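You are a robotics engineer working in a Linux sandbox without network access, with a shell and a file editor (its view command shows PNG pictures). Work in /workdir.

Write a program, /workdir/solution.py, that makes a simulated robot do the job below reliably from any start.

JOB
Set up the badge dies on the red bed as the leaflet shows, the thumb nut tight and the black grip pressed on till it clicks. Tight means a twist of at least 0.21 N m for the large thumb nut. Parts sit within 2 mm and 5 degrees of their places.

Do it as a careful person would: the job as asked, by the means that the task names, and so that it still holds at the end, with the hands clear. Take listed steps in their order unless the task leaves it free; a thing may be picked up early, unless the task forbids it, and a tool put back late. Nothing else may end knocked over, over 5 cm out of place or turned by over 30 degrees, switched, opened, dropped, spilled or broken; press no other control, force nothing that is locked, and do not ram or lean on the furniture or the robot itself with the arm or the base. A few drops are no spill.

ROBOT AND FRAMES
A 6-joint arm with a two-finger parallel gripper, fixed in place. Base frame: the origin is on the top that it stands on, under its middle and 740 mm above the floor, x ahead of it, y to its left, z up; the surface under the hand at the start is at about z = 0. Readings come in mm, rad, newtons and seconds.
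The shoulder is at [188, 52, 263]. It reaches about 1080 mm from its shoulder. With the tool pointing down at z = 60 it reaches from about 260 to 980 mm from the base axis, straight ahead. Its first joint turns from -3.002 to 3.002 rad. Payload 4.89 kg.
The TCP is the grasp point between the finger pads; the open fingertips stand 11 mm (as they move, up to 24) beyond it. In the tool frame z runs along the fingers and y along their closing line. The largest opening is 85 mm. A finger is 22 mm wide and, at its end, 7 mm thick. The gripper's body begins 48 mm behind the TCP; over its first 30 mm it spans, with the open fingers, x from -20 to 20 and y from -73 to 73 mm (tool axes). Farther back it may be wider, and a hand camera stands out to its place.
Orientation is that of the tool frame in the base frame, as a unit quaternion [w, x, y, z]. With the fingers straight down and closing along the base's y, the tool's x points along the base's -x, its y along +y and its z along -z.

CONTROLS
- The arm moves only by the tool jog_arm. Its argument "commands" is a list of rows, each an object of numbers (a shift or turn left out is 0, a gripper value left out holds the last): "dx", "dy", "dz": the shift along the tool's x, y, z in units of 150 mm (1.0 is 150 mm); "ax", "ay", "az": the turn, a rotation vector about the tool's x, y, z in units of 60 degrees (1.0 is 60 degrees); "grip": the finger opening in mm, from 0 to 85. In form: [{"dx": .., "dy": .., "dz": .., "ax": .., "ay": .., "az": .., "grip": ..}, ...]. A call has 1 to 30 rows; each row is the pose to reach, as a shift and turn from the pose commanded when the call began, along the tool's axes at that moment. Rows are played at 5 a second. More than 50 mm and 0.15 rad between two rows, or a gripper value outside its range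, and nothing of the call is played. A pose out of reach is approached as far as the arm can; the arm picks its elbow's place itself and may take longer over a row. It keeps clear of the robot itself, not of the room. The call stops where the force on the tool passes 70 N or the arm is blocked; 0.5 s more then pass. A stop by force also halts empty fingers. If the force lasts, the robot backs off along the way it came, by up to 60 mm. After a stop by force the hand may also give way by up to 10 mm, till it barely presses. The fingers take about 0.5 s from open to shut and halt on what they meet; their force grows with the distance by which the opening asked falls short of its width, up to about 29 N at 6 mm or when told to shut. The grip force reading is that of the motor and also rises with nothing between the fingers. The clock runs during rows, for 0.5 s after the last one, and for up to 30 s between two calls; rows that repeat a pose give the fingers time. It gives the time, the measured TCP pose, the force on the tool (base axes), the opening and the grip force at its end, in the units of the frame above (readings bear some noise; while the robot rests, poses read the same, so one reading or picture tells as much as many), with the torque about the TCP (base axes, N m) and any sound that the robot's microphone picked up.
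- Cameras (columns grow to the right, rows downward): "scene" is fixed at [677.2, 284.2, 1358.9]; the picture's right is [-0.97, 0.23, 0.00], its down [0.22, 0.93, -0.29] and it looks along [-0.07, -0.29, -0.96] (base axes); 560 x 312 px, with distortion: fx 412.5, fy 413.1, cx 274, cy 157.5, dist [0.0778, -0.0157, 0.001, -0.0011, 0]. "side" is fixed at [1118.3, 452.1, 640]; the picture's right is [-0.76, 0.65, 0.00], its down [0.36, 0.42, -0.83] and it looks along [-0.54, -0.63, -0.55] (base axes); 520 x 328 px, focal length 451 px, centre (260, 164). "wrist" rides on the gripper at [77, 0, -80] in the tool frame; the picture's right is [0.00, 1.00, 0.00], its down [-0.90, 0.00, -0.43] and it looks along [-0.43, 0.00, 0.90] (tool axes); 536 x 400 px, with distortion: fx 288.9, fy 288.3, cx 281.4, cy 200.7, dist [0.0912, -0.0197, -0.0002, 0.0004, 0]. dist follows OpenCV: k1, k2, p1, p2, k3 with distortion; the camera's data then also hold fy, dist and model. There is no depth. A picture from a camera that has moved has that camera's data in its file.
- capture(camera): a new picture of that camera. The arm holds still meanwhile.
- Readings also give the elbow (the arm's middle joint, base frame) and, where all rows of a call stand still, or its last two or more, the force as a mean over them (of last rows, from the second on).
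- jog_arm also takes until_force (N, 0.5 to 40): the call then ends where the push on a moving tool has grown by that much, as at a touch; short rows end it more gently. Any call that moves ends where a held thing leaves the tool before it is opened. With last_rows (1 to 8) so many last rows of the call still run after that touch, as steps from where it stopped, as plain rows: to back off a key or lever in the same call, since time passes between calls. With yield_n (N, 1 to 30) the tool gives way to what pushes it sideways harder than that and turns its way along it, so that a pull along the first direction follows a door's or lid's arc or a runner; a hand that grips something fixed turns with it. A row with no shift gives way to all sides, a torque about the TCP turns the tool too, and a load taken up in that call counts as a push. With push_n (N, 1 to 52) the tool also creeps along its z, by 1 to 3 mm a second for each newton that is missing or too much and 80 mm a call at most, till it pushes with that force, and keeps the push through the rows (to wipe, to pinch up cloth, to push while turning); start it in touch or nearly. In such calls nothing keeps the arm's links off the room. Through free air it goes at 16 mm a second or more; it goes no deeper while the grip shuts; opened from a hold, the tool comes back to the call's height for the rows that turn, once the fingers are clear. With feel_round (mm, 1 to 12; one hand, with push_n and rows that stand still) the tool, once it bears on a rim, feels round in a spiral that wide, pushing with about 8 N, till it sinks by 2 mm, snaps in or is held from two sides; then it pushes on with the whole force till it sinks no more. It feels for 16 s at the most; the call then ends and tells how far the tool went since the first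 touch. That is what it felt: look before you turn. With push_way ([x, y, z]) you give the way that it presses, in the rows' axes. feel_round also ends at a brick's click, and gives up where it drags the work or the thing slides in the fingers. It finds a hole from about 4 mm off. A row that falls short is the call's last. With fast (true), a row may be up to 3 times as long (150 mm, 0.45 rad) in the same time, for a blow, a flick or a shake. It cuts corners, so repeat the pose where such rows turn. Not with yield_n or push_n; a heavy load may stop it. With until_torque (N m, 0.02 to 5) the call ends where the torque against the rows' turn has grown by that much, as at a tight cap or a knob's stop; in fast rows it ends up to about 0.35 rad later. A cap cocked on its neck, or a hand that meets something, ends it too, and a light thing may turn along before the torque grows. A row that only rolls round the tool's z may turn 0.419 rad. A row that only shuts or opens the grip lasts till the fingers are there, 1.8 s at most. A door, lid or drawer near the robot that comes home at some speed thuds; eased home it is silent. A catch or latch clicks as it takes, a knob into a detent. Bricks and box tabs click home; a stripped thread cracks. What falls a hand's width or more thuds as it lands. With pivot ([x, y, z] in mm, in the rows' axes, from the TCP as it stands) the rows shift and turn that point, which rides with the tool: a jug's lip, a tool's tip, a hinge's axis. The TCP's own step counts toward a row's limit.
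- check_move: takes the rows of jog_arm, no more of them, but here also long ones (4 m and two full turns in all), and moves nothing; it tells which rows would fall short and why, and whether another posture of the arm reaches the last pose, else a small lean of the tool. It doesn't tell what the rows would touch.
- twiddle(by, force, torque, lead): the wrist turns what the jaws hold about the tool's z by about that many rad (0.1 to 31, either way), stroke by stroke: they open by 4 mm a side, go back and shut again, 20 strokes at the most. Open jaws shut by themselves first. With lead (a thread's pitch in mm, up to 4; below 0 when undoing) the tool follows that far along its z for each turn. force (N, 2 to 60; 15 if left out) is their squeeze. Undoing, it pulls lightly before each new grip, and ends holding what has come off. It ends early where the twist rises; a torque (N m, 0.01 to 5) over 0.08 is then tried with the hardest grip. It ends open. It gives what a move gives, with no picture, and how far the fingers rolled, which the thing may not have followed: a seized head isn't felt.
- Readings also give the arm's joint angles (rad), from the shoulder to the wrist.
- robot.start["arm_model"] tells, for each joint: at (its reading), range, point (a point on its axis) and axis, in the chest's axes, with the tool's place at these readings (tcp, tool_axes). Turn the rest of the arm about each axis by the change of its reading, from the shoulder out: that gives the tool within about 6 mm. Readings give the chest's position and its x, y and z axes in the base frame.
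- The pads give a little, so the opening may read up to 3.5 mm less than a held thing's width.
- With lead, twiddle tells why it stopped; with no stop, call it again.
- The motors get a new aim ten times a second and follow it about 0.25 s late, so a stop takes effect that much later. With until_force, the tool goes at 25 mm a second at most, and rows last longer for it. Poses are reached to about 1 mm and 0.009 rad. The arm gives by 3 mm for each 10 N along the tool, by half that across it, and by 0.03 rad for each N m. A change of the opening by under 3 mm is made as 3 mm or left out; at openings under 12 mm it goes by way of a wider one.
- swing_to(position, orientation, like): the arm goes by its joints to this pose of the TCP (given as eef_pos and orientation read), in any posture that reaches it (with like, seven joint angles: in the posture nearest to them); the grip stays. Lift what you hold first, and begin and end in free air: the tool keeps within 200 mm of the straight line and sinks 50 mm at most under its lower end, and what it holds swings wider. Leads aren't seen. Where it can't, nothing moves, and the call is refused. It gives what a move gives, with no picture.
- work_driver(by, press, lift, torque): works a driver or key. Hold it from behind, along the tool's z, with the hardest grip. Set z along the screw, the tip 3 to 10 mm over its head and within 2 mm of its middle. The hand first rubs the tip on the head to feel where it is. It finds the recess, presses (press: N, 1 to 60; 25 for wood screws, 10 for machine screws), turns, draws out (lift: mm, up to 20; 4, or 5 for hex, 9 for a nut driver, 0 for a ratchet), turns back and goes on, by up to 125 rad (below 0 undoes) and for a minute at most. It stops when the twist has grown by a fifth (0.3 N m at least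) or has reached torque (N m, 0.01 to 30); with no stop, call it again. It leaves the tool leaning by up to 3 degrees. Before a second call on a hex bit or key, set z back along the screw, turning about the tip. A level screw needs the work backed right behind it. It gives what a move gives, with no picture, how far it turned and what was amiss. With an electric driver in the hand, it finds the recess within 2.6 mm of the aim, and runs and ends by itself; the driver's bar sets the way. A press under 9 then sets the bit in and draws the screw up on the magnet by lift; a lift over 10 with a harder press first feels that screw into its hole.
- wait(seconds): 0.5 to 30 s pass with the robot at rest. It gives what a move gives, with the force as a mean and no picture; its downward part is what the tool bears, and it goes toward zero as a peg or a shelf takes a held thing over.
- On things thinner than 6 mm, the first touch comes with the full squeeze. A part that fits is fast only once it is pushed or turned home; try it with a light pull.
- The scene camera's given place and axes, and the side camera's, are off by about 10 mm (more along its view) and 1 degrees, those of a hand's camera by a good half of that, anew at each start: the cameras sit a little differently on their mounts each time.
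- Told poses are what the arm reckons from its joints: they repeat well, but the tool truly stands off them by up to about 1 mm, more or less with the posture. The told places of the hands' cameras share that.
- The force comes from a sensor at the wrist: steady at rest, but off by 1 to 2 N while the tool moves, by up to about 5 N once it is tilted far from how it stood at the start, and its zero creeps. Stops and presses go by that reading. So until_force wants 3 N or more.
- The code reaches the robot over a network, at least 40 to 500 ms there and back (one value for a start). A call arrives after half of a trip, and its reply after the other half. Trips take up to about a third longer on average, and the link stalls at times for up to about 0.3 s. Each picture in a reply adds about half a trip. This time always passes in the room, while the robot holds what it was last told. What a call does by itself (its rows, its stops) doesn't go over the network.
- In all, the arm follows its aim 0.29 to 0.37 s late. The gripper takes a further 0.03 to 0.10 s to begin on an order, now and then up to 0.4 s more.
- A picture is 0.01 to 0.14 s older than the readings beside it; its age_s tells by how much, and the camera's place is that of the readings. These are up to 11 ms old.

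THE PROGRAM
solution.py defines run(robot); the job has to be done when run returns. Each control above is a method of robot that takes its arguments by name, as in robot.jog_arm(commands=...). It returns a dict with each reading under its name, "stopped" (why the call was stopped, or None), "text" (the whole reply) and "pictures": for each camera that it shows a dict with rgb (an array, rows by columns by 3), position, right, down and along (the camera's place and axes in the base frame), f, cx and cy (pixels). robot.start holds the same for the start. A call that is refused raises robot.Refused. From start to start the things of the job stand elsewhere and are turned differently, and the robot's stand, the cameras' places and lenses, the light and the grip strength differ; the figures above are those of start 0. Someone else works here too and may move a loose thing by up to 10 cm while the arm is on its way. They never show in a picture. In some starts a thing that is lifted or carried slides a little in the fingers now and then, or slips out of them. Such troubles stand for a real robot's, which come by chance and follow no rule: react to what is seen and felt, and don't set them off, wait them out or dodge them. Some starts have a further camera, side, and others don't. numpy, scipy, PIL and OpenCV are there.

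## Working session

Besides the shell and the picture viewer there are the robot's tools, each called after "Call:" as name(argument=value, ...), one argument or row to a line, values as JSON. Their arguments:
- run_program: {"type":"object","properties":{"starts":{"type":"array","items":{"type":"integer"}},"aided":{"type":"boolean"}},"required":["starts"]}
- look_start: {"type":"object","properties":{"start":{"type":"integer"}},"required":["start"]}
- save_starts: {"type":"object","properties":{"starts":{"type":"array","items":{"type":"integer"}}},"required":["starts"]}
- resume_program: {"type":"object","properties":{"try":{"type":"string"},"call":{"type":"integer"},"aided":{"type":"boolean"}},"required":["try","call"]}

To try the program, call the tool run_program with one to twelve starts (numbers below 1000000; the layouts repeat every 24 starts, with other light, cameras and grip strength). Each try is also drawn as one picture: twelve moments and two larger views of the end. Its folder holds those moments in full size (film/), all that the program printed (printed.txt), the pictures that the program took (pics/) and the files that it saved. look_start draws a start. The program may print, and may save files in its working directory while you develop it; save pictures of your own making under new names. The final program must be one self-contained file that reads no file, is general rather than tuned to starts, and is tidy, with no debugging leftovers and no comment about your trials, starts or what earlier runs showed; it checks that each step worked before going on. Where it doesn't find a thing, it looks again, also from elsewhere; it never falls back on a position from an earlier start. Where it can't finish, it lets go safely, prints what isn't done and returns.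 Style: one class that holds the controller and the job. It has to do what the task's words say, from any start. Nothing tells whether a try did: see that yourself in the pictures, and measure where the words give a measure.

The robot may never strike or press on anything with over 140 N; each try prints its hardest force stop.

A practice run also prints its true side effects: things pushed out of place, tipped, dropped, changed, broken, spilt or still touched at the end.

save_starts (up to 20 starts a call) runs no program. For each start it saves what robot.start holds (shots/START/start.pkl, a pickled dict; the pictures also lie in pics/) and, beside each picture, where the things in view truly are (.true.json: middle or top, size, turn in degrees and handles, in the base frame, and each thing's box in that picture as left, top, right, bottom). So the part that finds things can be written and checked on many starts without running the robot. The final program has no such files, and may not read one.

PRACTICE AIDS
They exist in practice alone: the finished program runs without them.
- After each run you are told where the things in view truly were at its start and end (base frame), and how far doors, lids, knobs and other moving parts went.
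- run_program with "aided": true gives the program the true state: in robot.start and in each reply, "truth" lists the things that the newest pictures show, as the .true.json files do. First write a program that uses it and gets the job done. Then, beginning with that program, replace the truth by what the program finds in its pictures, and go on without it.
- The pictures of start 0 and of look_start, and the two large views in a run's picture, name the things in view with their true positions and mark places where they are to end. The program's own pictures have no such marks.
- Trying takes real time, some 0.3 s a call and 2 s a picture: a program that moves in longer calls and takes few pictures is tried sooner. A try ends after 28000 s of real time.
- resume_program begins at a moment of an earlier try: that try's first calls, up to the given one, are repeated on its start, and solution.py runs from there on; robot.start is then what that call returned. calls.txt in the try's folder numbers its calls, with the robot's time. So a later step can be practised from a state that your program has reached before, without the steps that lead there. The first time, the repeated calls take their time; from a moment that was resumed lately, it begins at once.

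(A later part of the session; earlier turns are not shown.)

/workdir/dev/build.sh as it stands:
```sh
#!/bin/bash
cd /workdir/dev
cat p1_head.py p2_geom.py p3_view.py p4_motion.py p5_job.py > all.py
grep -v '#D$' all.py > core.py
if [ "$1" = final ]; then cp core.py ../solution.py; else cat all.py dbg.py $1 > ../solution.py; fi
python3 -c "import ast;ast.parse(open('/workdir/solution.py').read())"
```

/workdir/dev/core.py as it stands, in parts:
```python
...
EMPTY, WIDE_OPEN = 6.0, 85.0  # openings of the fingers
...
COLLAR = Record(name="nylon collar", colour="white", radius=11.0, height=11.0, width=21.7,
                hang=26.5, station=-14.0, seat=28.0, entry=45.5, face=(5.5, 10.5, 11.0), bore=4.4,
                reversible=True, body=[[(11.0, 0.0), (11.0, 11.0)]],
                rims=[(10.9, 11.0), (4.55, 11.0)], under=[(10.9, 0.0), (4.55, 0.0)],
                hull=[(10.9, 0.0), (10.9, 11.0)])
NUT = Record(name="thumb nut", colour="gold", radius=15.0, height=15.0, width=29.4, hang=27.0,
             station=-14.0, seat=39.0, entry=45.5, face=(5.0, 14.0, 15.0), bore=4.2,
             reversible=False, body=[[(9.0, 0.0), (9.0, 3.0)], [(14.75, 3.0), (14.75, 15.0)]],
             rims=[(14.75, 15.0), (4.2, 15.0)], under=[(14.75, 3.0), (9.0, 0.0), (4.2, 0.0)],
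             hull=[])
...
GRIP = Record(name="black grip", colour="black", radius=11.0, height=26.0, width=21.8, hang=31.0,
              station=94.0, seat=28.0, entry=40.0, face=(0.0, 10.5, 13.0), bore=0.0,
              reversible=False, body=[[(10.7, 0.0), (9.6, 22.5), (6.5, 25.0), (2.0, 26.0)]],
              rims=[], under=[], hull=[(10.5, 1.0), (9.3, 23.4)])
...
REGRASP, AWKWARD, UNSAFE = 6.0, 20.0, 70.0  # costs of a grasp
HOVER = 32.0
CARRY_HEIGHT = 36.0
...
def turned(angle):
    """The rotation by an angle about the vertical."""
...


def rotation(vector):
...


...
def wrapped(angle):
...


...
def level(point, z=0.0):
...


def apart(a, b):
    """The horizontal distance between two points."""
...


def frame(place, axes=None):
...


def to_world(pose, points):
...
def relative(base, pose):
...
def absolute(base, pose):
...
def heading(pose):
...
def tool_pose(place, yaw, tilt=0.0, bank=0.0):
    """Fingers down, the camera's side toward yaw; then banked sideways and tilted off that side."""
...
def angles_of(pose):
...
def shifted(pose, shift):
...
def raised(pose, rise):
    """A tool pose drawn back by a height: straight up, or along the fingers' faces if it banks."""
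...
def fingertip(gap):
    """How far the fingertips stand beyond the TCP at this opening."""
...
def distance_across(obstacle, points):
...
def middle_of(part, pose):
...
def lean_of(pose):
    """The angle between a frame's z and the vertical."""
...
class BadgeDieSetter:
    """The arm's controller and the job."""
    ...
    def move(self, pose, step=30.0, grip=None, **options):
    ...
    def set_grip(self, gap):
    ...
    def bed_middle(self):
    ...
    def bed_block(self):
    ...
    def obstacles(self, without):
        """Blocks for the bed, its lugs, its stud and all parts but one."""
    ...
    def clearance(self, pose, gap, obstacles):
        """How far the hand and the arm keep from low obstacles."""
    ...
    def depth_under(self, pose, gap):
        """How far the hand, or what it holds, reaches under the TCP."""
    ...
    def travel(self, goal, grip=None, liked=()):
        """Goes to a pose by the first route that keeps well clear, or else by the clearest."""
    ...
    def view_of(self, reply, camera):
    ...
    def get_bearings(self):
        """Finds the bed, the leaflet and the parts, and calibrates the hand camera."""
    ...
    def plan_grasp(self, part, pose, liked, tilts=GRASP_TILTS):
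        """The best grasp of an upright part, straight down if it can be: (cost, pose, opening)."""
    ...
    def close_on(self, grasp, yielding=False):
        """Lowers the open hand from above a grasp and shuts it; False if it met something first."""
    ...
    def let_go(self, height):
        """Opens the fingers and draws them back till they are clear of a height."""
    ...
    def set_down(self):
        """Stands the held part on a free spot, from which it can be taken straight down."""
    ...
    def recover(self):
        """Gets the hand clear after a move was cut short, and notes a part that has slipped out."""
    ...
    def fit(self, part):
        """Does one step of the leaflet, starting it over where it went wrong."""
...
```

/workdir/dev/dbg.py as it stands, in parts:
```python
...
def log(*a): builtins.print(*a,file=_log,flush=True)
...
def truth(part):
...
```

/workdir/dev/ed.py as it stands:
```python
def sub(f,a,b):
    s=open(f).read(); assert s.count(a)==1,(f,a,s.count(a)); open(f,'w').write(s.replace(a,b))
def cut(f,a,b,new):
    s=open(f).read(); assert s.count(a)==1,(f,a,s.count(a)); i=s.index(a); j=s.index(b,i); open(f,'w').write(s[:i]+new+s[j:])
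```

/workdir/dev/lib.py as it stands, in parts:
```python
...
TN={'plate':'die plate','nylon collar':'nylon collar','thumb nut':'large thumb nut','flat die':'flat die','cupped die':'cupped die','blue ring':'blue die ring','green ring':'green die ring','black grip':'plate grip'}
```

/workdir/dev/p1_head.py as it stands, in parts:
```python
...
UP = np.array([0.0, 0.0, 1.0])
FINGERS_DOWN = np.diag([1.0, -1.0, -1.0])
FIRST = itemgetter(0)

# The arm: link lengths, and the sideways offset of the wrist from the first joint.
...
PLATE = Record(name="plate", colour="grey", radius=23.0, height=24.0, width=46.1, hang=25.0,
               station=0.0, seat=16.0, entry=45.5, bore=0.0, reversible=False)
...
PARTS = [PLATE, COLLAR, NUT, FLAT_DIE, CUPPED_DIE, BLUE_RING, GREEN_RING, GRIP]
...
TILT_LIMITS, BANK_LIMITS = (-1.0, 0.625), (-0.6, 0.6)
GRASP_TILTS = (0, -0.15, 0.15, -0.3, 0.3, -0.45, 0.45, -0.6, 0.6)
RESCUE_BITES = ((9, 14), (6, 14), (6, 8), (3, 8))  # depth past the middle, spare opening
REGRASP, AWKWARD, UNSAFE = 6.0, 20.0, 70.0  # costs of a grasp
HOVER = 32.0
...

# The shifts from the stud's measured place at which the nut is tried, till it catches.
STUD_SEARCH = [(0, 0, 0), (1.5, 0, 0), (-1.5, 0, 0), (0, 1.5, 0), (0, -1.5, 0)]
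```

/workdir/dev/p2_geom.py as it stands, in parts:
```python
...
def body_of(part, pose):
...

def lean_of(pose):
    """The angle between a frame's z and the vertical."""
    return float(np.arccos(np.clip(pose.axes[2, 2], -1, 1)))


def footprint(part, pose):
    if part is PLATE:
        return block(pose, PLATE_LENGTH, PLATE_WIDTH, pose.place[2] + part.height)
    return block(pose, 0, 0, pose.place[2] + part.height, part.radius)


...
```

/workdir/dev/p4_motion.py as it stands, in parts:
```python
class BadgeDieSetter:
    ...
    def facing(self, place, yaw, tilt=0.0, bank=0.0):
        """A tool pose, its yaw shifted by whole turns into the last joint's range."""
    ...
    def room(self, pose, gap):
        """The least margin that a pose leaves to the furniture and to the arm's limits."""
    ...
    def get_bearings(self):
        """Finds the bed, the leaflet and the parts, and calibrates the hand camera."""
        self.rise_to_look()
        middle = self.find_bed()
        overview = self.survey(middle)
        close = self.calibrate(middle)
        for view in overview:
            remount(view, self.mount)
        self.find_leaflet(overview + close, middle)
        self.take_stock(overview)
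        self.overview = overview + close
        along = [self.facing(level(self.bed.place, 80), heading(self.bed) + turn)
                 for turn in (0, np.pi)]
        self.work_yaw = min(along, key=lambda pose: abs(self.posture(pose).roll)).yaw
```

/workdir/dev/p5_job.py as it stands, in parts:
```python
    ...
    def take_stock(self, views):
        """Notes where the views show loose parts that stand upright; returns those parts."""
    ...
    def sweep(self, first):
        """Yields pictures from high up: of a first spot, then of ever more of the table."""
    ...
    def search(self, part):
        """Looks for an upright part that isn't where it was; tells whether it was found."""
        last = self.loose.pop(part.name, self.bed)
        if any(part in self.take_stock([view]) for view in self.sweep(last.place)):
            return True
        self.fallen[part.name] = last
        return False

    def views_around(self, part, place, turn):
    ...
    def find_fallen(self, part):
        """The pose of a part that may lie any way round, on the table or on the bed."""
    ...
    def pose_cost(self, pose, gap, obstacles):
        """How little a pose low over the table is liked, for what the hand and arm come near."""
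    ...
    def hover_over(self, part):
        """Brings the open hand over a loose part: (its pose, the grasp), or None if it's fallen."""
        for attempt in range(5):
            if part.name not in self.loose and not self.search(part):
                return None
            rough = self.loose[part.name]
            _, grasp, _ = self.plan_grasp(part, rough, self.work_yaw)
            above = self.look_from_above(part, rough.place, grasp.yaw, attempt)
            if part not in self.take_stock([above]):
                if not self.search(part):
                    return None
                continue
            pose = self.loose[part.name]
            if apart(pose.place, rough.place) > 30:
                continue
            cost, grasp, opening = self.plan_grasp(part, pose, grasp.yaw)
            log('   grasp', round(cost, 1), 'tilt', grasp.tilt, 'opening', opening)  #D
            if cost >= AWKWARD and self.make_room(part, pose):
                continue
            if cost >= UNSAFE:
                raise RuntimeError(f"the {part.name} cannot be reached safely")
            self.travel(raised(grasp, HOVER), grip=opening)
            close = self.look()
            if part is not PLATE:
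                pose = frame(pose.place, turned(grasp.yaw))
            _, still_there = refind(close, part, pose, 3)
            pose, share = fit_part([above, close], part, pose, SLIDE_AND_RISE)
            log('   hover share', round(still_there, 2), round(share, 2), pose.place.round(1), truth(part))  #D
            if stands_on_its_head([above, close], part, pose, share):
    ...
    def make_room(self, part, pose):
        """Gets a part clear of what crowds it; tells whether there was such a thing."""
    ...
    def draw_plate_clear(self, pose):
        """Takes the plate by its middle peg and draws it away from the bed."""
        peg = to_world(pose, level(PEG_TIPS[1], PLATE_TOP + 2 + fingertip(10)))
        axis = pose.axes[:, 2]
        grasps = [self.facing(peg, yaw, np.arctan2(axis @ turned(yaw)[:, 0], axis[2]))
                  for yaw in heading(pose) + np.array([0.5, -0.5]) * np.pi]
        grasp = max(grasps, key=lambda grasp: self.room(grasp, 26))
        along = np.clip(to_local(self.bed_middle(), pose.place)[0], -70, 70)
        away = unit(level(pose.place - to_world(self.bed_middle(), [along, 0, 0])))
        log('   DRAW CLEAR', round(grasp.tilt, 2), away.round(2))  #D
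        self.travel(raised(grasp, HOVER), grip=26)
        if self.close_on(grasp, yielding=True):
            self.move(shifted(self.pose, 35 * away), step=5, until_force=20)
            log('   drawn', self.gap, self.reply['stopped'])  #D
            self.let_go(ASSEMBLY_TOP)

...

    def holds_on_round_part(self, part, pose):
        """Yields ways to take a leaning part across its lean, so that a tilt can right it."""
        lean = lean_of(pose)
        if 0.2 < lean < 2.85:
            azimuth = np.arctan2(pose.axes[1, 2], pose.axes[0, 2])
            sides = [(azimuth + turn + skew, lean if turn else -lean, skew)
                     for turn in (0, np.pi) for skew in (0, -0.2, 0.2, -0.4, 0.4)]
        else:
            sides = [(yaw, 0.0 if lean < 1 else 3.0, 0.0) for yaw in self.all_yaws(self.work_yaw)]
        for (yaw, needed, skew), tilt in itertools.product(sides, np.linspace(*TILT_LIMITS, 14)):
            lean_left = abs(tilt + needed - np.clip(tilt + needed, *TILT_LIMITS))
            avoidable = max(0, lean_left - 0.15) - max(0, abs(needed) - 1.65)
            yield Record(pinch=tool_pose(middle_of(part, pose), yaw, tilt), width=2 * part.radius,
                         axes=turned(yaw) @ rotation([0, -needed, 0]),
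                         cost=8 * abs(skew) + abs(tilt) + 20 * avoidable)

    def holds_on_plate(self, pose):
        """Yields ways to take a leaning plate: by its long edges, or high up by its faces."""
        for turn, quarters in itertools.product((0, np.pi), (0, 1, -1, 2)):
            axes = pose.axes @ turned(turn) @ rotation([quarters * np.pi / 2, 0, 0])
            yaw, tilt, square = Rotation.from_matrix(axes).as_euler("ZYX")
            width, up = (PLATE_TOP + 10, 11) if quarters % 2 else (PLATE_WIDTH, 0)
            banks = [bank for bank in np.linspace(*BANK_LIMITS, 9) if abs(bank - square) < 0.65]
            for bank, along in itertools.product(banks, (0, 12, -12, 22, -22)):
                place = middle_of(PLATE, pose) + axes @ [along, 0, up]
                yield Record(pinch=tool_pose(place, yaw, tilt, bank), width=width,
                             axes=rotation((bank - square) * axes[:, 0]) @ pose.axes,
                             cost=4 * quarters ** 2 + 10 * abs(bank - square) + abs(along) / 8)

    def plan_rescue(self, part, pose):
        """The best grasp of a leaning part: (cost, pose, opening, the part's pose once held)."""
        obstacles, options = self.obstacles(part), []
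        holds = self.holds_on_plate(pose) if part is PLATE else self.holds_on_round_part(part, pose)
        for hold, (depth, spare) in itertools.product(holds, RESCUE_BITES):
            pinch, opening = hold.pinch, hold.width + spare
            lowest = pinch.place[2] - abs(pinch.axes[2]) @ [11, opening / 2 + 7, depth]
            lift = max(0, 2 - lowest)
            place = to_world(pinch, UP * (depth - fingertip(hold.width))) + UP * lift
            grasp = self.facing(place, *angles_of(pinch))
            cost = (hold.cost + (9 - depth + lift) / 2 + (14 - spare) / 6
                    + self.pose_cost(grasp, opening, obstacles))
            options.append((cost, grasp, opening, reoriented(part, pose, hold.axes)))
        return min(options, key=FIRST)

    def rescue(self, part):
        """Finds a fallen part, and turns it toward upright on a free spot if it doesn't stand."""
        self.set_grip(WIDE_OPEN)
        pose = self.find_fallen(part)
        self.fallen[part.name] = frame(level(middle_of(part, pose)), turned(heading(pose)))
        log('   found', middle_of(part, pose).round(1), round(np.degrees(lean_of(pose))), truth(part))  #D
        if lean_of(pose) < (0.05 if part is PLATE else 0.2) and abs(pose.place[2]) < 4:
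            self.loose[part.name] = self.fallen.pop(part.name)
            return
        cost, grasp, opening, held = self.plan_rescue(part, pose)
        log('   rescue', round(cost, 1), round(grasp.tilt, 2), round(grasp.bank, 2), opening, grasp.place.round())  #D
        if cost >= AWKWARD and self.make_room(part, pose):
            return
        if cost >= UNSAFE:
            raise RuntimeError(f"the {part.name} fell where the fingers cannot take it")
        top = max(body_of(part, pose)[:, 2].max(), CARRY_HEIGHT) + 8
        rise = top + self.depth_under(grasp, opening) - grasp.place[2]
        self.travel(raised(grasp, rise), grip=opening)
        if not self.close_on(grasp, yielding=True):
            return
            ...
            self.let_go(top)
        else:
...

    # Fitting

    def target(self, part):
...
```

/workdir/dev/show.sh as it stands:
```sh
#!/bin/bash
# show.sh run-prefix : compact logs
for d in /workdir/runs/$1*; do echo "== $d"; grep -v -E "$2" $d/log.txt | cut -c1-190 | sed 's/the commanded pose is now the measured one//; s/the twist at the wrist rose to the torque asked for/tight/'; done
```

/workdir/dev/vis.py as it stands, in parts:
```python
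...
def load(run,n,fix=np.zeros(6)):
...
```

```bash
cd /workdir/dev && python3 - <<'E'
from ed import sub,cut
sub('p5_job.py','''        for (yaw, needed, skew), tilt in itertools.product(sides, np.linspace(*TILT_LIMITS, 14)):
            lean_left = abs(tilt + needed - np.clip(tilt + needed, *TILT_LIMITS))
            avoidable = max(0, lean_left - 0.15) - max(0, abs(needed) - 1.65)
            yield Record(pinch=tool_pose(middle_of(part, pose), yaw, tilt), width=2 * part.radius,
                         axes=turned(yaw) @ rotation([0, -needed, 0]),
                         cost=8 * abs(skew) + abs(tilt) + 20 * avoidable)
''','''        for (yaw, needed, skew), tilt in itertools.product(sides, np.linspace(*TILT_LIMITS, 14)):
            lean_left = abs(tilt + needed - np.clip(tilt + needed, *TILT_LIMITS))
            avoidable = max(0, lean_left - 0.15) - max(0, abs(needed) - 1.65)
            yield Record(pinch=tool_pose(middle, yaw, tilt), width=2 * part.radius,
                         axes=turned(yaw) @ rotation([0, -needed, 0]),
                         cost=8 * abs(skew) + abs(tilt) + 20 * avoidable)
        if abs(lean - np.pi / 2) < 0.25:
            # Held by its ends it can't be righted, but it can be carried to where there is room.
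            for yaw, tilt in itertools.product(azimuth + QUARTER_TURNS, GRASP_TILTS):
                yield Record(pinch=tool_pose(middle, yaw, tilt), width=part.height,
                             axes=turned(yaw), cost=2 * REGRASP + abs(tilt))
''')
sub('p5_job.py','''        lean = lean_of(pose)
        if 0.2 < lean < 2.85:
            azimuth = np.arctan2(pose.axes[1, 2], pose.axes[0, 2])
''','''        middle, lean = middle_of(part, pose), lean_of(pose)
        azimuth = np.arctan2(pose.axes[1, 2], pose.axes[0, 2])
        if 0.2 < lean < 2.85:
''')
sub('p5_job.py','for yaw in heading(pose) + np.array([0.5, -0.5]) * np.pi]','for yaw in heading(pose) + QUARTER_TURNS]')
sub('p1_head.py','FIRST = itemgetter(0)\n','QUARTER_TURNS = np.array([0.5, -0.5]) * np.pi\nFIRST = itemgetter(0)\n')
sub('p1_head.py','''RESCUE_BITES = ((9, 14), (6, 14), (6, 8), (3, 8))  # depth past the middle, spare opening
''','')
sub('p1_head.py','''# The shifts from the stud's''','''# How the pads take a fallen part: how far past its middle, how far aside, and the spare opening.
RESCUE_BITES = [(9, 0, 14), (6, 0, 14), (6, 0, 8), (3, 0, 8), (6, 6, 8), (6, -6, 8)]

# The shifts from the stud's''')
cut('p5_job.py','        for hold, (depth, spare) in','            options.append((cost, grasp, opening, reor','''        for hold, (depth, aside, spare) in itertools.product(holds, RESCUE_BITES):
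            pinch, opening = shifted(hold.pinch, aside * hold.pinch.axes[:, 0]), hold.width + spare
            lowest = pinch.place[2] - abs(pinch.axes[2]) @ [11, opening / 2 + 7, depth]
            lift = max(0, 2 - lowest)
            place = to_world(pinch, UP * (depth - fingertip(hold.width))) + UP * lift
            grasp = self.facing(place, *angles_of(pinch))
            cost = (hold.cost + (9 - depth + lift + abs(aside)) / 2 + (14 - spare) / 6
                    + self.pose_cost(grasp, opening, obstacles))
''')
# search and the first count
sub('p5_job.py','''        """Looks for an upright part that isn't where it was; tells whether it was found."""
        last = self.loose.pop(part.name, self.bed)
        if any(part in self.take_stock([view]) for view in self.sweep(last.place)):
            return True
        self.fallen[part.name] = last
        return False
''','''        """Looks all over the table for an upright part; tells whether it was found."""
        last = self.loose.get(part.name, self.bed)
        return any(part in self.take_stock([view]) for view in self.sweep(last.place))
''')
sub('p5_job.py','''            if part.name not in self.loose and not self.search(part):
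                return None
''','''            if part.name not in self.loose and not self.search(part):
                break
''')
sub('p5_job.py','''                if not self.search(part):
                    return None
''','''                if not self.search(part):
                    break
''')
sub('p4_motion.py','''        self.take_stock(overview)
        self.overview = overview + close
''','''        self.overview = overview + close
        self.take_stock(self.overview)
        for part in PARTS:
            if part.name not in self.loose:
                self.search(part)
''')
E
./build.sh; time python3 t39.py
```

```text
('black grip', 'end') 12 unsafe 0 clear<1 5 room<0 0 cost [30. 53.] t 1.2
('black grip', 'leaflet') 12 unsafe 0 clear<1 0 room<0 0 cost [14. 42.] t 1.2
('black grip', 'ledge') 9 unsafe 0 clear<1 0 room<0 0 cost [19. 21.] t 1.2
('black grip', 'side') 12 unsafe 1 clear<1 2 room<0 0 cost [13. 70.] t 1.2
('black grip', 'upright') 12 unsafe 0 clear<1 1 room<0 0 cost [16. 27.] t 0.5
('blue ring', 'end') 12 unsafe 0 clear<1 0 room<0 0 cost [ 4. 14.] t 1.1
('blue ring', 'leaflet') 12 unsafe 0 clear<1 0 room<0 0 cost [14. 24.] t 1.2
('blue ring', 'ledge') 5 unsafe 0 clear<1 0 room<0 0 cost [3. 9.] t 1.1
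('blue ring', 'side') 12 unsafe 0 clear<1 0 room<0 0 cost [ 7. 13.] t 1.2
('blue ring', 'upright') 12 unsafe 0 clear<1 0 room<0 0 cost [1. 1.] t 0.1
('flat die', 'end') 12 unsafe 0 clear<1 0 room<0 0 cost [ 3. 40.] t 1.0
('flat die', 'leaflet') 12 unsafe 0 clear<1 0 room<0 3 cost [24. 38.] t 1.0
('flat die', 'side') 12 unsafe 0 clear<1 0 room<0 0 cost [ 5. 25.] t 1.0
('flat die', 'upright') 12 unsafe 0 clear<1 0 room<0 0 cost [1. 1.] t 0.1
('nylon collar', 'end') 12 unsafe 1 clear<1 6 room<0 0 cost [41. 74.] t 1.1
('nylon collar', 'leaflet') 12 unsafe 0 clear<1 0 room<0 2 cost [37. 44.] t 1.1
('nylon collar', 'ledge') 12 unsafe 0 clear<1 1 room<0 0 cost [19. 33.] t 1.1
('nylon collar', 'side') 12 unsafe 0 clear<1 5 room<0 0 cost [27. 48.] t 1.2
('nylon collar', 'upright') 12 unsafe 0 clear<1 7 room<0 0 cost [22. 33.] t 0.5
('thumb nut', 'end') 12 unsafe 0 clear<1 9 room<0 0 cost [31. 52.] t 1.1
('thumb nut', 'leaflet') 12 unsafe 0 clear<1 0 room<0 0 cost [20. 30.] t 1.1
('thumb nut', 'ledge') 10 unsafe 0 clear<1 0 room<0 0 cost [12. 19.] t 1.1
('thumb nut', 'side') 12 unsafe 0 clear<1 0 room<0 0 cost [13. 20.] t 1.1
('thumb nut', 'upright') 12 unsafe 0 clear<1 0 room<0 0 cost [2. 4.] t 0.1
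real	2m2.718s
user	4m0.316s
sys	0m0.191s
```

```bash
cd /workdir/dev && python3 - <<'E'
from ed import sub,cut
cut('p5_job.py','        if abs(lean - np.pi / 2) < 0.25:\n','    def holds_on_plate','''
    def holds_to_carry(self, part, pose):
        """Yields ways to take a round part just as it lies, to carry it to where there is room."""
        middle, body = middle_of(part, pose), body_of(part, pose)
        for turn, tilt in itertools.product(np.radians(np.arange(0, 360, 15)), (0, -0.5, 0.5)):
            yaw = azimuth_of(pose) + turn
            yield Record(pinch=tool_pose(middle, yaw, tilt), width=np.ptp(body @ turned(yaw)[:, 1]),
                         axes=turned(yaw), cost=2 * REGRASP + abs(tilt) + 4 * abs(np.sin(2 * turn)))

''')
sub('p5_job.py','''        middle, lean = middle_of(part, pose), lean_of(pose)
        azimuth = np.arctan2(pose.axes[1, 2], pose.axes[0, 2])
        if 0.2 < lean < 2.85:
            sides = [(azimuth + turn''','''        middle, lean = middle_of(part, pose), lean_of(pose)
        if 0.2 < lean < 2.85:
            sides = [(azimuth_of(pose) + turn''')
sub('p2_geom.py','''def footprint(''','''def azimuth_of(pose):
    """The direction in which a frame's z leans."""
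    return float(np.arctan2(pose.axes[1, 2], pose.axes[0, 2]))


def footprint(''')
sub('p5_job.py','for yaw in heading(pose) + QUARTER_TURNS]','for yaw in heading(pose) + np.array([0.5, -0.5]) * np.pi]')
sub('p1_head.py','QUARTER_TURNS = np.array([0.5, -0.5]) * np.pi\n','')
sub('p5_job.py','''        holds = self.holds_on_plate(pose) if part is PLATE else self.holds_on_round_part(part, pose)
''','''        holds = (self.holds_on_plate(pose) if part is PLATE
                 else [*self.holds_to_right(part, pose), *self.holds_to_carry(part, pose)])
''')
sub('p5_job.py','''    def holds_on_round_part(self, part, pose):
        """Yields ways to take a leaning part across its lean, so that a tilt can right it."""''','''    def holds_to_right(self, part, pose):
        """Yields ways to take a round part across its lean, so that a tilt can right it."""''')
E
./build.sh; time python3 t39.py; cat drop4.py; cat drop3.py
```

```text
('black grip', 'end') 12 unsafe 0 clear<1 2 room<0 0 cost [24. 53.] t 1.6
('black grip', 'leaflet') 12 unsafe 0 clear<1 0 room<0 0 cost [14. 34.] t 1.7
('black grip', 'ledge') 9 unsafe 0 clear<1 0 room<0 0 cost [18. 20.] t 1.6
('black grip', 'side') 12 unsafe 0 clear<1 0 room<0 0 cost [13. 23.] t 1.6
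('black grip', 'upright') 12 unsafe 0 clear<1 1 room<0 0 cost [16. 27.] t 0.5
('blue ring', 'end') 12 unsafe 0 clear<1 0 room<0 0 cost [ 4. 14.] t 1.6
('blue ring', 'leaflet') 12 unsafe 0 clear<1 0 room<0 0 cost [14. 23.] t 1.7
('blue ring', 'ledge') 5 unsafe 0 clear<1 0 room<0 0 cost [3. 9.] t 1.5
('blue ring', 'side') 12 unsafe 0 clear<1 0 room<0 0 cost [ 7. 13.] t 1.6
('blue ring', 'upright') 12 unsafe 0 clear<1 0 room<0 0 cost [1. 1.] t 0.1
('flat die', 'end') 12 unsafe 0 clear<1 0 room<0 0 cost [ 3. 14.] t 1.6
('flat die', 'leaflet') 12 unsafe 0 clear<1 0 room<0 0 cost [16. 19.] t 1.7
('flat die', 'side') 12 unsafe 0 clear<1 0 room<0 0 cost [ 5. 16.] t 1.5
('flat die', 'upright') 12 unsafe 0 clear<1 0 room<0 0 cost [1. 1.] t 0.1
('nylon collar', 'end') 12 unsafe 0 clear<1 6 room<0 0 cost [37. 69.] t 1.6
('nylon collar', 'leaflet') 12 unsafe 0 clear<1 0 room<0 0 cost [33. 42.] t 1.6
('nylon collar', 'ledge') 12 unsafe 0 clear<1 0 room<0 0 cost [19. 23.] t 1.5
('nylon collar', 'side') 12 unsafe 0 clear<1 2 room<0 0 cost [22. 40.] t 1.6
('nylon collar', 'upright') 12 unsafe 0 clear<1 7 room<0 0 cost [22. 33.] t 0.5
('thumb nut', 'end') 12 unsafe 0 clear<1 8 room<0 0 cost [29. 52.] t 1.6
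('thumb nut', 'leaflet') 12 unsafe 0 clear<1 0 room<0 0 cost [20. 30.] t 1.5
('thumb nut', 'ledge') 10 unsafe 0 clear<1 0 room<0 0 cost [12. 18.] t 1.5
('thumb nut', 'side') 12 unsafe 0 clear<1 0 room<0 0 cost [13. 18.] t 1.6
('thumb nut', 'upright') 12 unsafe 0 clear<1 0 room<0 0 cost [2. 4.] t 0.1
class Dropper(BadgeDieSetter):
    def put_in_place(s, part):
        if not s.left or abs(s.pose.tilt)>0.05: return super().put_in_place(part)
        s.left-=1; t=s.target(part)
        home=s.pose_for(t.place,heading(t)); side=np.sign(to_local(s.bed,s.pose.place)[1])
        off=s.rng.uniform(2,10)
        s.carry_near(part); over=shifted(home,UP*(part.entry+7-part.seat)+side*off*s.bed.axes[:,1])
        s.move(level_with(s.pose,over)); s.move(over,step=16)
        log('   DROP',round(off))
        s.set_grip(s.gap+14); s.fallen[part.name]=frame(level(s.tool.place)); s.held=None
        s.recover(); return True
    def run(s):
        s.get_bearings(); s.left=4; s.rng=np.random.default_rng(int(abs(s.bed.place[0]*100)))
        while not s.fitted: s.fit(PLATE)
        log('DONE')
JOB=Dropper
class Dropper(BadgeDieSetter):
    def put_in_place(s, part):
        if not hasattr(s,'rng'): s.rng=np.random.default_rng(int(abs(s.bed.place[0]*100))); s.dropped=set()
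        if part not in (FLAT_DIE,CUPPED_DIE) or part.name in s.dropped or abs(s.pose.tilt)>0.05: return super().put_in_place(part)
        s.dropped.add(part.name); t=s.target(part)
        home=s.pose_for(t.place,heading(t)); side=np.sign(to_local(s.bed,s.pose.place)[1])
        off=s.rng.uniform(50,72) if part is PLATE else s.rng.uniform(4,18)
        s.carry_near(part); over=shifted(home,UP*((36 if part is PLATE else part.entry+7)-part.seat)+off*(s.bed.axes@turned(s.rng.uniform(-0.8,0.8)))[:,0])
        s.move(level_with(s.pose,over)); s.move(over,step=16)
        log('   DROP',round(off))
        s.set_grip(s.gap+14); s.fallen[part.name]=frame(level(s.tool.place)); s.held=None
        raise InterruptedError('dropped')
JOB=Dropper
real	2m50.634s
user	5m34.251s
sys	0m0.176s
```

```bash
cd /workdir/dev && cat > drop5.py <<'E'
class Dropper(BadgeDieSetter):
    def put_in_place(s, part):
        if abs(s.pose.tilt)>0.05: return super().put_in_place(part)
        s.set_down(); log('   RECOVERED'); return True
    def lay(s, part):
        pose=s.loose[part.name]; obs=s.obstacles(part)
        upright=part is COLLAR and s.rng.random()<0.25
        t0,t1=(0,0) if upright else (-0.92,0.62)
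        c,g,op=s.plan_grasp(part,pose,s.work_yaw,[t0])
        s.travel(raised(g,HOVER+20),grip=op); s.close_on(g)
        s.held=Record(part=part,seat=relative(g,pose),seen=None); del s.loose[part.name]
        for k in range(300):
            side=s.rng.choice([-1,1]); along=s.rng.uniform(-105,105); yaw=s.rng.uniform(0,6.28)
            spot=to_world(s.bed_middle(),[along,side*(42+42),0])
            att=tool_pose(np.zeros(3),yaw,t1); foot=absolute(att,s.held.seat); body=body_of(part,foot)
            p=s.facing(spot-level(middle_of(part,foot),body[:,2].min()),yaw,t1)
            ext=np.ptp(body@s.bed.axes[:,1])
            a=s.facing(to_world(s.bed_middle(),[along,side*(42+42+32),fingertip(0)+2]),s.work_yaw)
            if abs(np.sin(yaw-heading(s.bed)))<0.8 and s.pose_cost(p,s.gap+14,obs)<4 and s.pose_cost(a,0,obs)<4: break
        else: raise RuntimeError('no place')
        s.travel(shifted(p,UP*CARRY_HEIGHT)); s.move(shifted(p,-UP*3),step=4,until_force=6); s.let_go(60)
        s.travel(raised(a,50),grip=0); s.move(a,step=10,until_force=8)
        b=shifted(a,-side*s.bed.axes[:,1]*(42+32-ext-7.5))
        s.move(b,step=2,until_force=4); s.move(shifted(s.pose,side*s.bed.axes[:,1]*6),step=2); s.move(raised(s.pose,60))
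        s.fallen[part.name]=frame(level(s.tool.place))
        log('   DROP',part.name,upright,round(np.degrees(wrapped(2*(yaw-heading(s.bed)))/2)))
    def plan_rescue(s,part,pose):
        r=super().plan_rescue(part,pose)
        log('   PLAN gap to bed',round(distance_across(s.bed_block(),body_of(part,pose)).min(),1),'az',round(np.degrees(wrapped(2*(azimuth_of(pose)-heading(s.bed)))/2)),'carry' if lean_of(r[3])<0.01 else 'right','skew',round(np.degrees(wrapped(2*(r[1].yaw-azimuth_of(pose)))/2)),'clear',round(s.clearance(r[1],r[2],s.obstacles(part)),1))
        return r
    def run(s):
        s.get_bearings(); s.rng=np.random.default_rng(int(abs(s.bed.place[0]*100)))
        for part in (COLLAR,NUT,GRIP):
            try:
                s.fit(part)
                for k in range(2):
                    s.lay(part); s.fit(part)
            except (RuntimeError,InterruptedError) as e:
                log('FAILED',e); s.recover()
        log('DONE')
JOB=Dropper
E
./build.sh drop5.py; cat brief.sh
```

```text
#!/bin/bash
./show.sh $1 '^   (stock|grasp 0|gripped|twiddle None|hover share (1|0.[6-9])|inspect [a-z ]* (1|0.[6-9])|touch (-|)[01]\.|hold [0-9.]+ [01]\.[0-9] (1|0.[6-9])|INTERRUPTED (dropped|stopped in row [0-9]+: the held)|touch [67]\.|.*heard: snap|push [23]|twiddle the twist|fallen spot 0\.[01])'"$2" | grep -v -E '^(plate|nylon collar|thumb nut|flat die|cupped die|blue ring|green ring|black grip)$'
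```

Call:
run_program(
  starts=[2240,2241,2242,2243],
  aided=true,
)

```text
start 2240: the program ran to its end; ended at 1480 s after 591 calls; force stops 0; side effects: none; picture: runs/061_start2240/film.png
truly, at the start (base frame, mm): die plate middle [439.0, -81.0, 12.0], turned -160.0 degrees; nylon collar middle [642.0, -246.0, 6.0], turned 64.0 degrees; flat die middle [296.0, -195.0, 13.0], turned 136.0 degrees; blue die ring middle [779.0, -20.0, 8.0], turned 89.0 degrees; cupped die middle [688.0, -178.0, 13.0], turned 124.0 degrees; green die ring middle [380.0, -275.0, 8.0], turned -114.0 degrees; large thumb nut middle [560.0, -253.0, 8.0], turned -6.0 degrees; plate grip middle [476.0, -291.0, 13.0], turned 115.0 degrees
truly, at the end (base frame, mm): die plate middle [439.0, -81.0, 12.0], turned -160.0 degrees; nylon collar middle [628.0, -271.0, 6.0], turned 83.0 degrees; flat die middle [296.0, -195.0, 13.0], turned 136.0 degrees; blue die ring middle [779.0, -20.0, 8.0], turned 89.0 degrees; cupped die middle [688.0, -178.0, 13.0], turned 124.0 degrees; green die ring middle [380.0, -275.0, 8.0], turned -114.0 degrees; large thumb nut middle [615.0, -61.0, 8.0], turned 52.0 degrees; plate grip middle [495.0, -286.0, 13.0], turned -64.0 degrees; leaflet middle [600.0, -484.0, 133.0], turned -173.0 degrees

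start 2241: the program ran to its end; ended at 1540 s after 619 calls; force stops 0; side effects: none; picture: runs/061_start2241/film.png
truly, at the start (base frame, mm): die plate middle [645.0, -271.0, 12.0], turned -151.0 degrees; nylon collar middle [894.0, -176.0, 6.0], turned -68.0 degrees; flat die middle [322.0, -190.0, 13.0], turned 172.0 degrees; blue die ring middle [764.0, -144.0, 8.0], turned -97.0 degrees; cupped die middle [898.0, -292.0, 13.0], turned -24.0 degrees; green die ring middle [446.0, -298.0, 8.0], turned -61.0 degrees; large thumb nut middle [1018.0, -45.0, 8.0], turned 10.0 degrees; plate grip middle [344.0, -33.0, 13.0], turned 145.0 degrees
truly, at the end (base frame, mm): die plate middle [645.0, -271.0, 12.0], turned -151.0 degrees; nylon collar middle [592.0, -49.0, 6.0], turned -89.0 degrees; flat die middle [322.0, -190.0, 13.0], turned 172.0 degrees; blue die ring middle [764.0, -144.0, 8.0], turned -97.0 degrees; cupped die middle [898.0, -292.0, 13.0], turned -24.0 degrees; green die ring middle [446.0, -298.0, 8.0], turned -61.0 degrees; large thumb nut middle [502.0, -49.0, 8.0], turned -9.0 degrees; plate grip middle [397.0, -229.0, 13.0], turned 123.0 degrees; leaflet middle [642.0, -455.0, 133.0], turned -174.0 degrees; bead tube middle [50.0, -447.0, 37.0], turned 169.0 degrees

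start 2242: the program ran to its end; ended at 1486 s after 575 calls; force stops 0; side effects: none; picture: runs/061_start2242/film.png
truly, at the start (base frame, mm): die plate middle [639.0, -139.0, 12.0], turned 157.0 degrees; nylon collar middle [688.0, -348.0, 6.0], turned -163.0 degrees; flat die middle [187.0, -429.0, 13.0], turned 120.0 degrees; blue die ring middle [903.0, -225.0, 8.0], turned -3.0 degrees; cupped die middle [935.0, -386.0, 13.0], turned -136.0 degrees; green die ring middle [414.0, -354.0, 8.0], turned 104.0 degrees; large thumb nut middle [799.0, -312.0, 8.0], turned -164.0 degrees; plate grip middle [331.0, -375.0, 13.0], turned 130.0 degrees; bead tube middle [-20.0, -487.0, 37.0], turned 159.0 degrees; paint bottle middle [-54.0, -605.0, 47.0], turned -157.0 degrees
truly, at the end (base frame, mm): die plate middle [639.0, -139.0, 12.0], turned 157.0 degrees; nylon collar middle [519.0, -179.0, 6.0], turned -159.0 degrees; flat die middle [187.0, -429.0, 13.0], turned 120.0 degrees; blue die ring middle [903.0, -225.0, 8.0], turned -3.0 degrees; cupped die middle [935.0, -386.0, 13.0], turned -136.0 degrees; green die ring middle [414.0, -354.0, 8.0], turned 104.0 degrees; large thumb nut middle [443.0, -164.0, 8.0], turned -139.0 degrees; plate grip middle [353.0, -283.0, 13.0], turned -1.0 degrees; leaflet middle [627.0, -562.0, 133.0], turned 179.0 degrees; bead tube middle [-20.0, -487.0, 37.0], turned 159.0 degrees

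start 2243: the program ran to its end; ended at 1268 s after 504 calls; force stops 0; side effects: none; picture: runs/061_start2243/film.png
truly, at the start (base frame, mm): die plate middle [360.0, -115.0, 12.0], turned 38.0 degrees; nylon collar middle [581.0, -107.0, 6.0], turned 130.0 degrees; flat die middle [252.0, -267.0, 13.0], turned 21.0 degrees; blue die ring middle [738.0, -318.0, 8.0], turned -96.0 degrees; cupped die middle [762.0, -156.0, 13.0], turned -169.0 degrees; green die ring middle [640.0, -350.0, 8.0], turned -143.0 degrees; large thumb nut middle [930.0, -255.0, 8.0], turned 145.0 degrees; plate grip middle [302.0, -331.0, 13.0], turned 32.0 degrees; leaflet middle [539.0, -514.0, 133.0], turned 178.0 degrees
truly, at the end (base frame, mm): die plate middle [360.0, -115.0, 12.0], turned 38.0 degrees; nylon collar middle [599.0, -104.0, 6.0], turned 70.0 degrees; flat die middle [252.0, -267.0, 13.0], turned 21.0 degrees; blue die ring middle [738.0, -318.0, 8.0], turned -96.0 degrees; cupped die middle [762.0, -156.0, 13.0], turned -169.0 degrees; green die ring middle [640.0, -350.0, 8.0], turned -143.0 degrees; large thumb nut middle [464.0, -313.0, 8.0], turned -91.0 degrees; plate grip middle [554.0, -313.0, 13.0], turned 30.0 degrees; leaflet middle [539.0, -514.0, 133.0], turned 178.0 degrees
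```

```bash
cd /workdir && for d in runs/061_*; do echo == $d; grep -E "DROP|PLAN|RECOVERED|FAILED|MET|INTERR|empty|MAKE|INVERTED" $d/log.txt | cut -c4-90 | sed 's/gap to bed/g/' | tr '\n' '|' | sed 's/DROP/\nDROP/g'; echo; head -1 $d/log.txt; done
```

```text
== runs/061_start2240
RECOVERED|
DROP nylon collar False -24|PLAN g 0.5 az -17 carry skew -75 clear 6.6|PLAN g 50.3 az 1 right skew 0 clear 16.5|RECOVERED|
DROP nylon collar False -17|PLAN g 0.6 az 1 carry skew -90 clear 5.8|PLAN g 50.6 az 0 right skew 0 clear 16.4|RECOVERED|RECOVERED|
DROP thumb nut False 48|PLAN g 8.7 az -73 right skew -11 clear 3.6|RECOVERED|
DROP thumb nut False -2|PLAN g 0.0 az -1 carry skew -90 clear 2.7|PLAN g 51.2 az 0 right skew 0 clear 15.2|RECOVERED|RECOVERED|
DROP black grip False 29|PLAN g 0.1 az 8 carry skew 75 clear 2.8|PLAN g 52.1 az 13 right skew 0 clear 26.6|PLAN g 50.2 az -84 right skew 84 clear 19.8|PLAN g 42.1 az 30 right skew 0 clear 22.4|RECOVERED|
DROP black grip False -4|PLAN g 0.0 az -1 carry skew -90 clear 4.5|PLAN g 49.9 az 0 right skew 0 clear 27.4|RECOVERED|
   stock ['plate', 'nylon collar', 'cupped die', 'black grip', 'flat die', 'blue ring', 'green ring', 'thumb nut']
== runs/061_start2241
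RECOVERED|
DROP nylon collar False 20|PLAN g 0.2 az 0 carry skew -90 clear 5.6|PLAN g 53.4 az 2 right skew 0 clear 26.0|RECOVERED|
DROP nylon collar False -26|PLAN g 0.0 az -37 carry skew -60 clear 3.8|PLAN g 51.2 az 1 right skew 0 clear 23.4|RECOVERED|RECOVERED|
DROP thumb nut False -34|PLAN g 15.1 az -31 right skew 0 clear 3.1|RECOVERED|
DROP thumb nut False -4|PLAN g 1.5 az 1 carry skew -90 clear 4.5|PLAN g 54.3 az 0 right skew 0 clear 30.2|RECOVERED|RECOVERED|
DROP black grip False -42|PLAN g 0.9 az -18 carry skew -75 clear 6.2|PLAN g 57.5 az -16 right skew 0 clear 39.0|RECOVERED|
DROP black grip False 24|PLAN g 0.0 az 16 carry skew 75 clear 7.0|PLAN g 61.4 az 10 right skew 0 clear 19.5|PLAN g 64.7 az -83 right skew 83 clear 12.6|PLAN g 51.0 az -1 right skew 0 clear 20.9|RECOVERED|
   stock ['plate', 'blue ring', 'green ring', 'black grip', 'flat die', 'nylon collar', 'cupped die', 'thumb nut']
== runs/061_start2242
RECOVERED|
DROP nylon collar False 31|PLAN g 0.4 az 63 right skew 23 clear 2.9|RECOVERED|
DROP nylon collar False -17|PLAN g 0.1 az 1 carry skew -90 clear 5.5|INTERRUPTED stopped in row 9: the held thing left the tool; the commanded pose is now t|PLAN g 0.0 az 86 carry skew -86 clear 2.2|RECOVERED|RECOVERED|
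DROP thumb nut False 30|PLAN g 0.1 az 33 carry skew 60 clear 3.8|PLAN g 56.4 az 0 right skew 0 clear 27.6|INTERRUPTED stopped in row 5: the held thing left the tool; the commanded pose is now t|RECOVERED|
DROP thumb nut False 24|PLAN g 0.1 az 36 carry skew 60 clear 3.3|PLAN g 60.0 az 0 right skew 0 clear 28.9|RECOVERED|RECOVERED|
DROP black grip False 42|PLAN g 0.0 az 39 carry skew 60 clear 6.9|PLAN g 67.6 az 30 right skew 0 clear 19.6|RECOVERED|
DROP black grip False 33|PLAN g 0.0 az 11 carry skew 75 clear 5.4|PLAN g 67.1 az -16 right skew 0 clear 42.2|RECOVERED|
   stock ['plate', 'black grip', 'green ring', 'nylon collar', 'blue ring', 'thumb nut', 'cupped die', 'flat die']
== runs/061_start2243
RECOVERED|
DROP nylon collar True 46|MET [ 0.7  0.2 12. ] [0.1, 0.7, 2.2]|MET [-0.2 -0.3 12.1] [0.1, 1.0, 3.2]|RECOVERED|
DROP nylon collar True 51|RECOVERED|RECOVERED|
DROP thumb nut False 35|PLAN g 10.9 az 89 right skew 0 clear 5.6|RECOVERED|
DROP thumb nut False 33|PLAN g 5.0 az 74 right skew 11 clear 3.2|RECOVERED|RECOVERED|
DROP black grip False 25|PLAN g 0.0 az 7 carry skew -90 clear 3.7|PLAN g 51.8 az 1 right skew 0 clear 27.0|RECOVERED|
DROP black grip False -29|PLAN g 1.0 az -34 carry skew -60 clear 7.0|MAKE ROOM thumb nut 24|PLAN g 1.3 az -34 carry skew -60 clear 7.6|PLAN g 50.0 az -28 right skew 0 clear 27.4|RECOVERED|
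   stock ['plate', 'nylon collar', 'green ring', 'blue ring', 'cupped die', 'black grip', 'flat die', 'thumb nut']
```

```bash
cd /workdir/dev && python3 - <<'E'
from ed import sub,cut
cut('p5_job.py','    def rescue(self, part):\n','    # Fitting\n','''    def relocate(self, part, pose, limit):
        """Turns a part toward upright on a free spot; False if no grasp costs less than a limit."""
        cost, grasp, opening, held = self.plan_rescue(part, pose)
        log('   rescue', round(cost, 1), round(grasp.tilt, 2), round(grasp.bank, 2), opening, grasp.place.round())  #D
        if cost >= min(limit, UNSAFE):
            return False
        self.loose.pop(part.name, None)
        self.fallen[part.name] = spot_under(part, pose)
        top = max(body_of(part, pose)[:, 2].max(), CARRY_HEIGHT) + 8
        rise = top + self.depth_under(grasp, opening) - grasp.place[2]
        self.travel(raised(grasp, rise), grip=opening)
        if self.close_on(grasp, yielding=True):
            log('   rescue grip', self.gap, (self.tool.place - grasp.place).round(1))  #D
            self.held = Record(part=part, seat=relative(grasp, held), seen=None)
            if self.gap < EMPTY or self.move(shifted(self.pose, UP * 25), step=5, until_force=20):
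                log('   empty or stuck', self.gap, self.reply['contact_force'])  #D
                self.let_go(top)
            else:
                self.set_down()
        return True

    def rescue(self, part):
        """Finds a fallen part and, if it doesn't stand, takes a step toward standing it up."""
        self.set_grip(WIDE_OPEN)
        pose = self.find_fallen(part)
        self.fallen[part.name] = spot_under(part, pose)
        log('   found', middle_of(part, pose).round(1), round(np.degrees(lean_of(pose))), truth(part))  #D
        if lean_of(pose) < (0.05 if part is PLATE else 0.2) and abs(pose.place[2]) < 4:
            self.loose[part.name] = self.fallen.pop(part.name)
        elif not (self.relocate(part, pose, AWKWARD) or self.make_room(part, pose)
                  or self.relocate(part, pose, UNSAFE)):
            raise RuntimeError(f"the {part.name} fell where the fingers cannot take it")

''')
sub('p2_geom.py','''def lean_of(''','''def spot_under(part, pose):
    """An upright pose on the table, under a part that lies any way round."""
    return frame(level(middle_of(part, pose)), turned(heading(pose)))


def lean_of(''')
sub('p5_job.py','''            if cost >= UNSAFE:
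                raise RuntimeError(f"the {part.name} cannot be reached''','''            if cost >= AWKWARD and self.relocate(part, pose, cost - 2 * REGRASP):
                return None
            if cost >= UNSAFE:
                raise RuntimeError(f"the {part.name} cannot be reached''')
E
./build.sh; python3 lint.py
```

```text
unused ['__init__']
kw unused set()
```

Call:
resume_program(
  try="059_start4026",
  call=38,
  aided=true,
)

```text
start 4026: the program ran to its end; ended at 767 s after 282 calls; force stops 0; side effects: none; picture: runs/062_start4026/film.png
truly, at the start (base frame, mm): die plate middle [405.0, -337.0, 12.0], turned 180.0 degrees; nylon collar middle [940.0, -239.0, 6.0], turned -8.0 degrees; flat die middle [440.0, -55.0, 13.0], turned 166.0 degrees; blue die ring middle [717.0, -273.0, 8.0], turned 124.0 degrees; cupped die middle [593.0, -26.0, 13.0], turned -16.0 degrees; green die ring middle [581.0, -275.0, 8.0], turned -138.0 degrees; large thumb nut middle [832.0, -282.0, 8.0], turned -142.0 degrees; plate grip middle [254.0, -199.0, 13.0], turned 169.0 degrees; leaflet middle [583.0, -482.0, 133.0], turned -172.0 degrees
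truly, at the end (base frame, mm): die plate middle [577.0, -165.0, 28.0], turned -174.0 degrees; nylon collar middle [591.0, -164.0, 34.0], turned -8.0 degrees; flat die middle [655.0, -157.0, 41.0], turned 166.0 degrees; blue die ring middle [654.0, -158.0, 42.0], turned 124.0 degrees; cupped die middle [528.0, -171.0, 41.0], turned -31.0 degrees; green die ring middle [527.0, -171.0, 42.0], turned -138.0 degrees; large thumb nut middle [591.0, -164.0, 47.0], turned 133.0 degrees; plate grip middle [484.0, -175.0, 41.0], turned 153.0 degrees; leaflet middle [583.0, -482.0, 133.0], turned -172.0 degrees
```

```bash
cd /workdir && head -40 runs/062_start4026/log.txt | cut -c1-170
```

```text
   stock ['plate', 'flat die', 'green ring', 'nylon collar', 'blue ring', 'black grip', 'thumb nut']
   stock ['nylon collar', 'green ring', 'blue ring', 'thumb nut']
   stock ['flat die']
   stock ['plate', 'nylon collar', 'flat die', 'green ring', 'blue ring', 'thumb nut']
   stock ['blue ring', 'cupped die']
plate
   stock ['cupped die']
   stock ['nylon collar', 'green ring', 'blue ring']
   stock ['flat die', 'thumb nut']
   stock ['plate', 'flat die', 'green ring', 'nylon collar', 'blue ring', 'thumb nut']
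   stock ['cupped die', 'flat die']
   stock ['nylon collar', 'green ring', 'blue ring']
   stock ['flat die', 'thumb nut']
   stock ['plate', 'flat die', 'green ring', 'nylon collar', 'blue ring', 'thumb nut']
   stock ['flat die']
   stock ['nylon collar', 'green ring', 'blue ring']
   stock ['flat die', 'thumb nut']
   stock ['plate', 'flat die', 'green ring', 'nylon collar', 'blue ring', 'thumb nut']
   stock ['cupped die']
   stock ['nylon collar', 'green ring', 'blue ring']
   stock ['flat die', 'thumb nut']
   stock ['plate', 'flat die', 'green ring', 'blue ring', 'nylon collar', 'thumb nut']
   stock ['plate']
   grasp 91.7 tilt 0 opening 61.1
   MAKE ROOM cupped die -8
   stock ['cupped die']
   grasp 9.4 tilt -0.15 opening 49.6
   hover share 0.56 0.51 [593.1 -26.2   1.9] T[593, -26, 13] y-16 t0
   gripped 34.6 0.67 [-1.95 -0.07 35.6 ]
   set down 0.1 [579.  45.   0.] -0.15 0.0 -0.2
   fallen spot 0.85 [599. -73.  10.] T[582, -72, 12] y176 t0
   fallen fit [582.9 -71.3   8. ] 7 T[582, -72, 12] y176 t0
   ways [(0, 0.93), (180, 0.83), (180, 0.74), (0, 0.74)]
   stock ['green ring', 'flat die', 'cupped die', 'nylon collar', 'blue ring', 'thumb nut']
   found [582.6 -72.4   6.7] 0 T[582, -72, 12] y176 t0
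   stock ['plate', 'cupped die']
   grasp 1.0 tilt 0 opening 61.1
   hover share 0.88 0.98 [582.5 -72.7   0.9] T[582, -72, 12] y176 t0
   gripped 45.9 1.01 [ 0.47 -0.24 24.01]
   hold 45.9 0.2 1.02 T[568, -83, 48] y-174 t0 off[ 0.6 -0.6  0.1]
```

```bash
cd /workdir/dev && cat > t40.py <<'E'
import pickle,glob,re,sys,numpy as np,time
import core as C
from lib import TN
LAY=pickle.load(open('layouts.pkl','rb'))
class Rb: pass
def one(d):
    n=int(re.search(r'start(\d+)',d).group(1)); B=n%24
    V=[];S=None
    for f in sorted(glob.glob(d+'/v*.pkl')):
        v=pickle.load(open(f,'rb'))
        if 'chain' not in v: return None
        if 'survey' in v['chain'] or 'calibrate' in v['chain']: V.append(v)
        elif v.get('bed') is not None: S=v;break
    if S is None or 'mount' not in S: return None
    r=Rb(); r.start=pickle.load(open(f'../shots/{B}/start.pkl' if B<22 else f'../shots/{B+96}/start.pkl','rb'))
    j=C.BadgeDieSetter(r); j.bed,j.leaflet,j.mount=S['bed'],S['leaflet'],S['mount']
    views=[]
    for v in V: j.tool,j.gap=v['tool'],v['gap']; views.append(j.view_of(v['reply'],'wrist'))
    t=time.process_time(); j.take_stock(views); t=time.process_time()-t
    out=[]
    for L in (S['loose'],j.loose):
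        out.append(([p.name for p in C.PARTS if p.name not in L],[(k,round(e)) for k,p in L.items() if (e:=C.apart(p.place,LAY[B]['T'][TN[k]]['centre']))>6]))
    return d,out,t
if __name__=='__main__':
    from multiprocessing import Pool
    D=[d for d in sorted(glob.glob('../runs/0[3-6]*_start*')) if glob.glob(d+'/v*.pkl')]
    with Pool(2) as P: R=[r for r in P.map(one,D) if r]
    for d,o,t in R:
        if o[0]!=([],[]) or o[1]!=([],[]): print(d[8:],o[0],'->',o[1])
    print(len(R),max(r[2] for r in R))
E
OMP_NUM_THREADS=1 python3 t40.py
```

```text
030_start77 (['thumb nut'], []) -> ([], [])
030_start85 ([], []) -> ([], [('thumb nut', 18)])
031_start86 (['green ring'], []) -> ([], [])
031_start87 (['green ring'], []) -> ([], [])
031_start88 (['flat die'], []) -> (['flat die'], [])
032_start90 (['plate', 'flat die'], []) -> (['plate'], [])
032_start93 (['thumb nut'], []) -> (['thumb nut'], [])
040_start79 (['flat die'], []) -> (['flat die'], [])
041_start96 (['thumb nut'], []) -> ([], [])
046_start136 (['flat die'], []) -> (['flat die'], [])
057_start2202 (['plate', 'flat die', 'cupped die'], []) -> ([], [])
057_start2205 (['thumb nut'], []) -> (['thumb nut'], [])
060_start4026 (['flat die', 'cupped die'], []) -> ([], [])
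062_start4026 (['cupped die'], [('plate', 333)]) -> (['cupped die'], [('plate', 333)])
57 6.776826926999998
```

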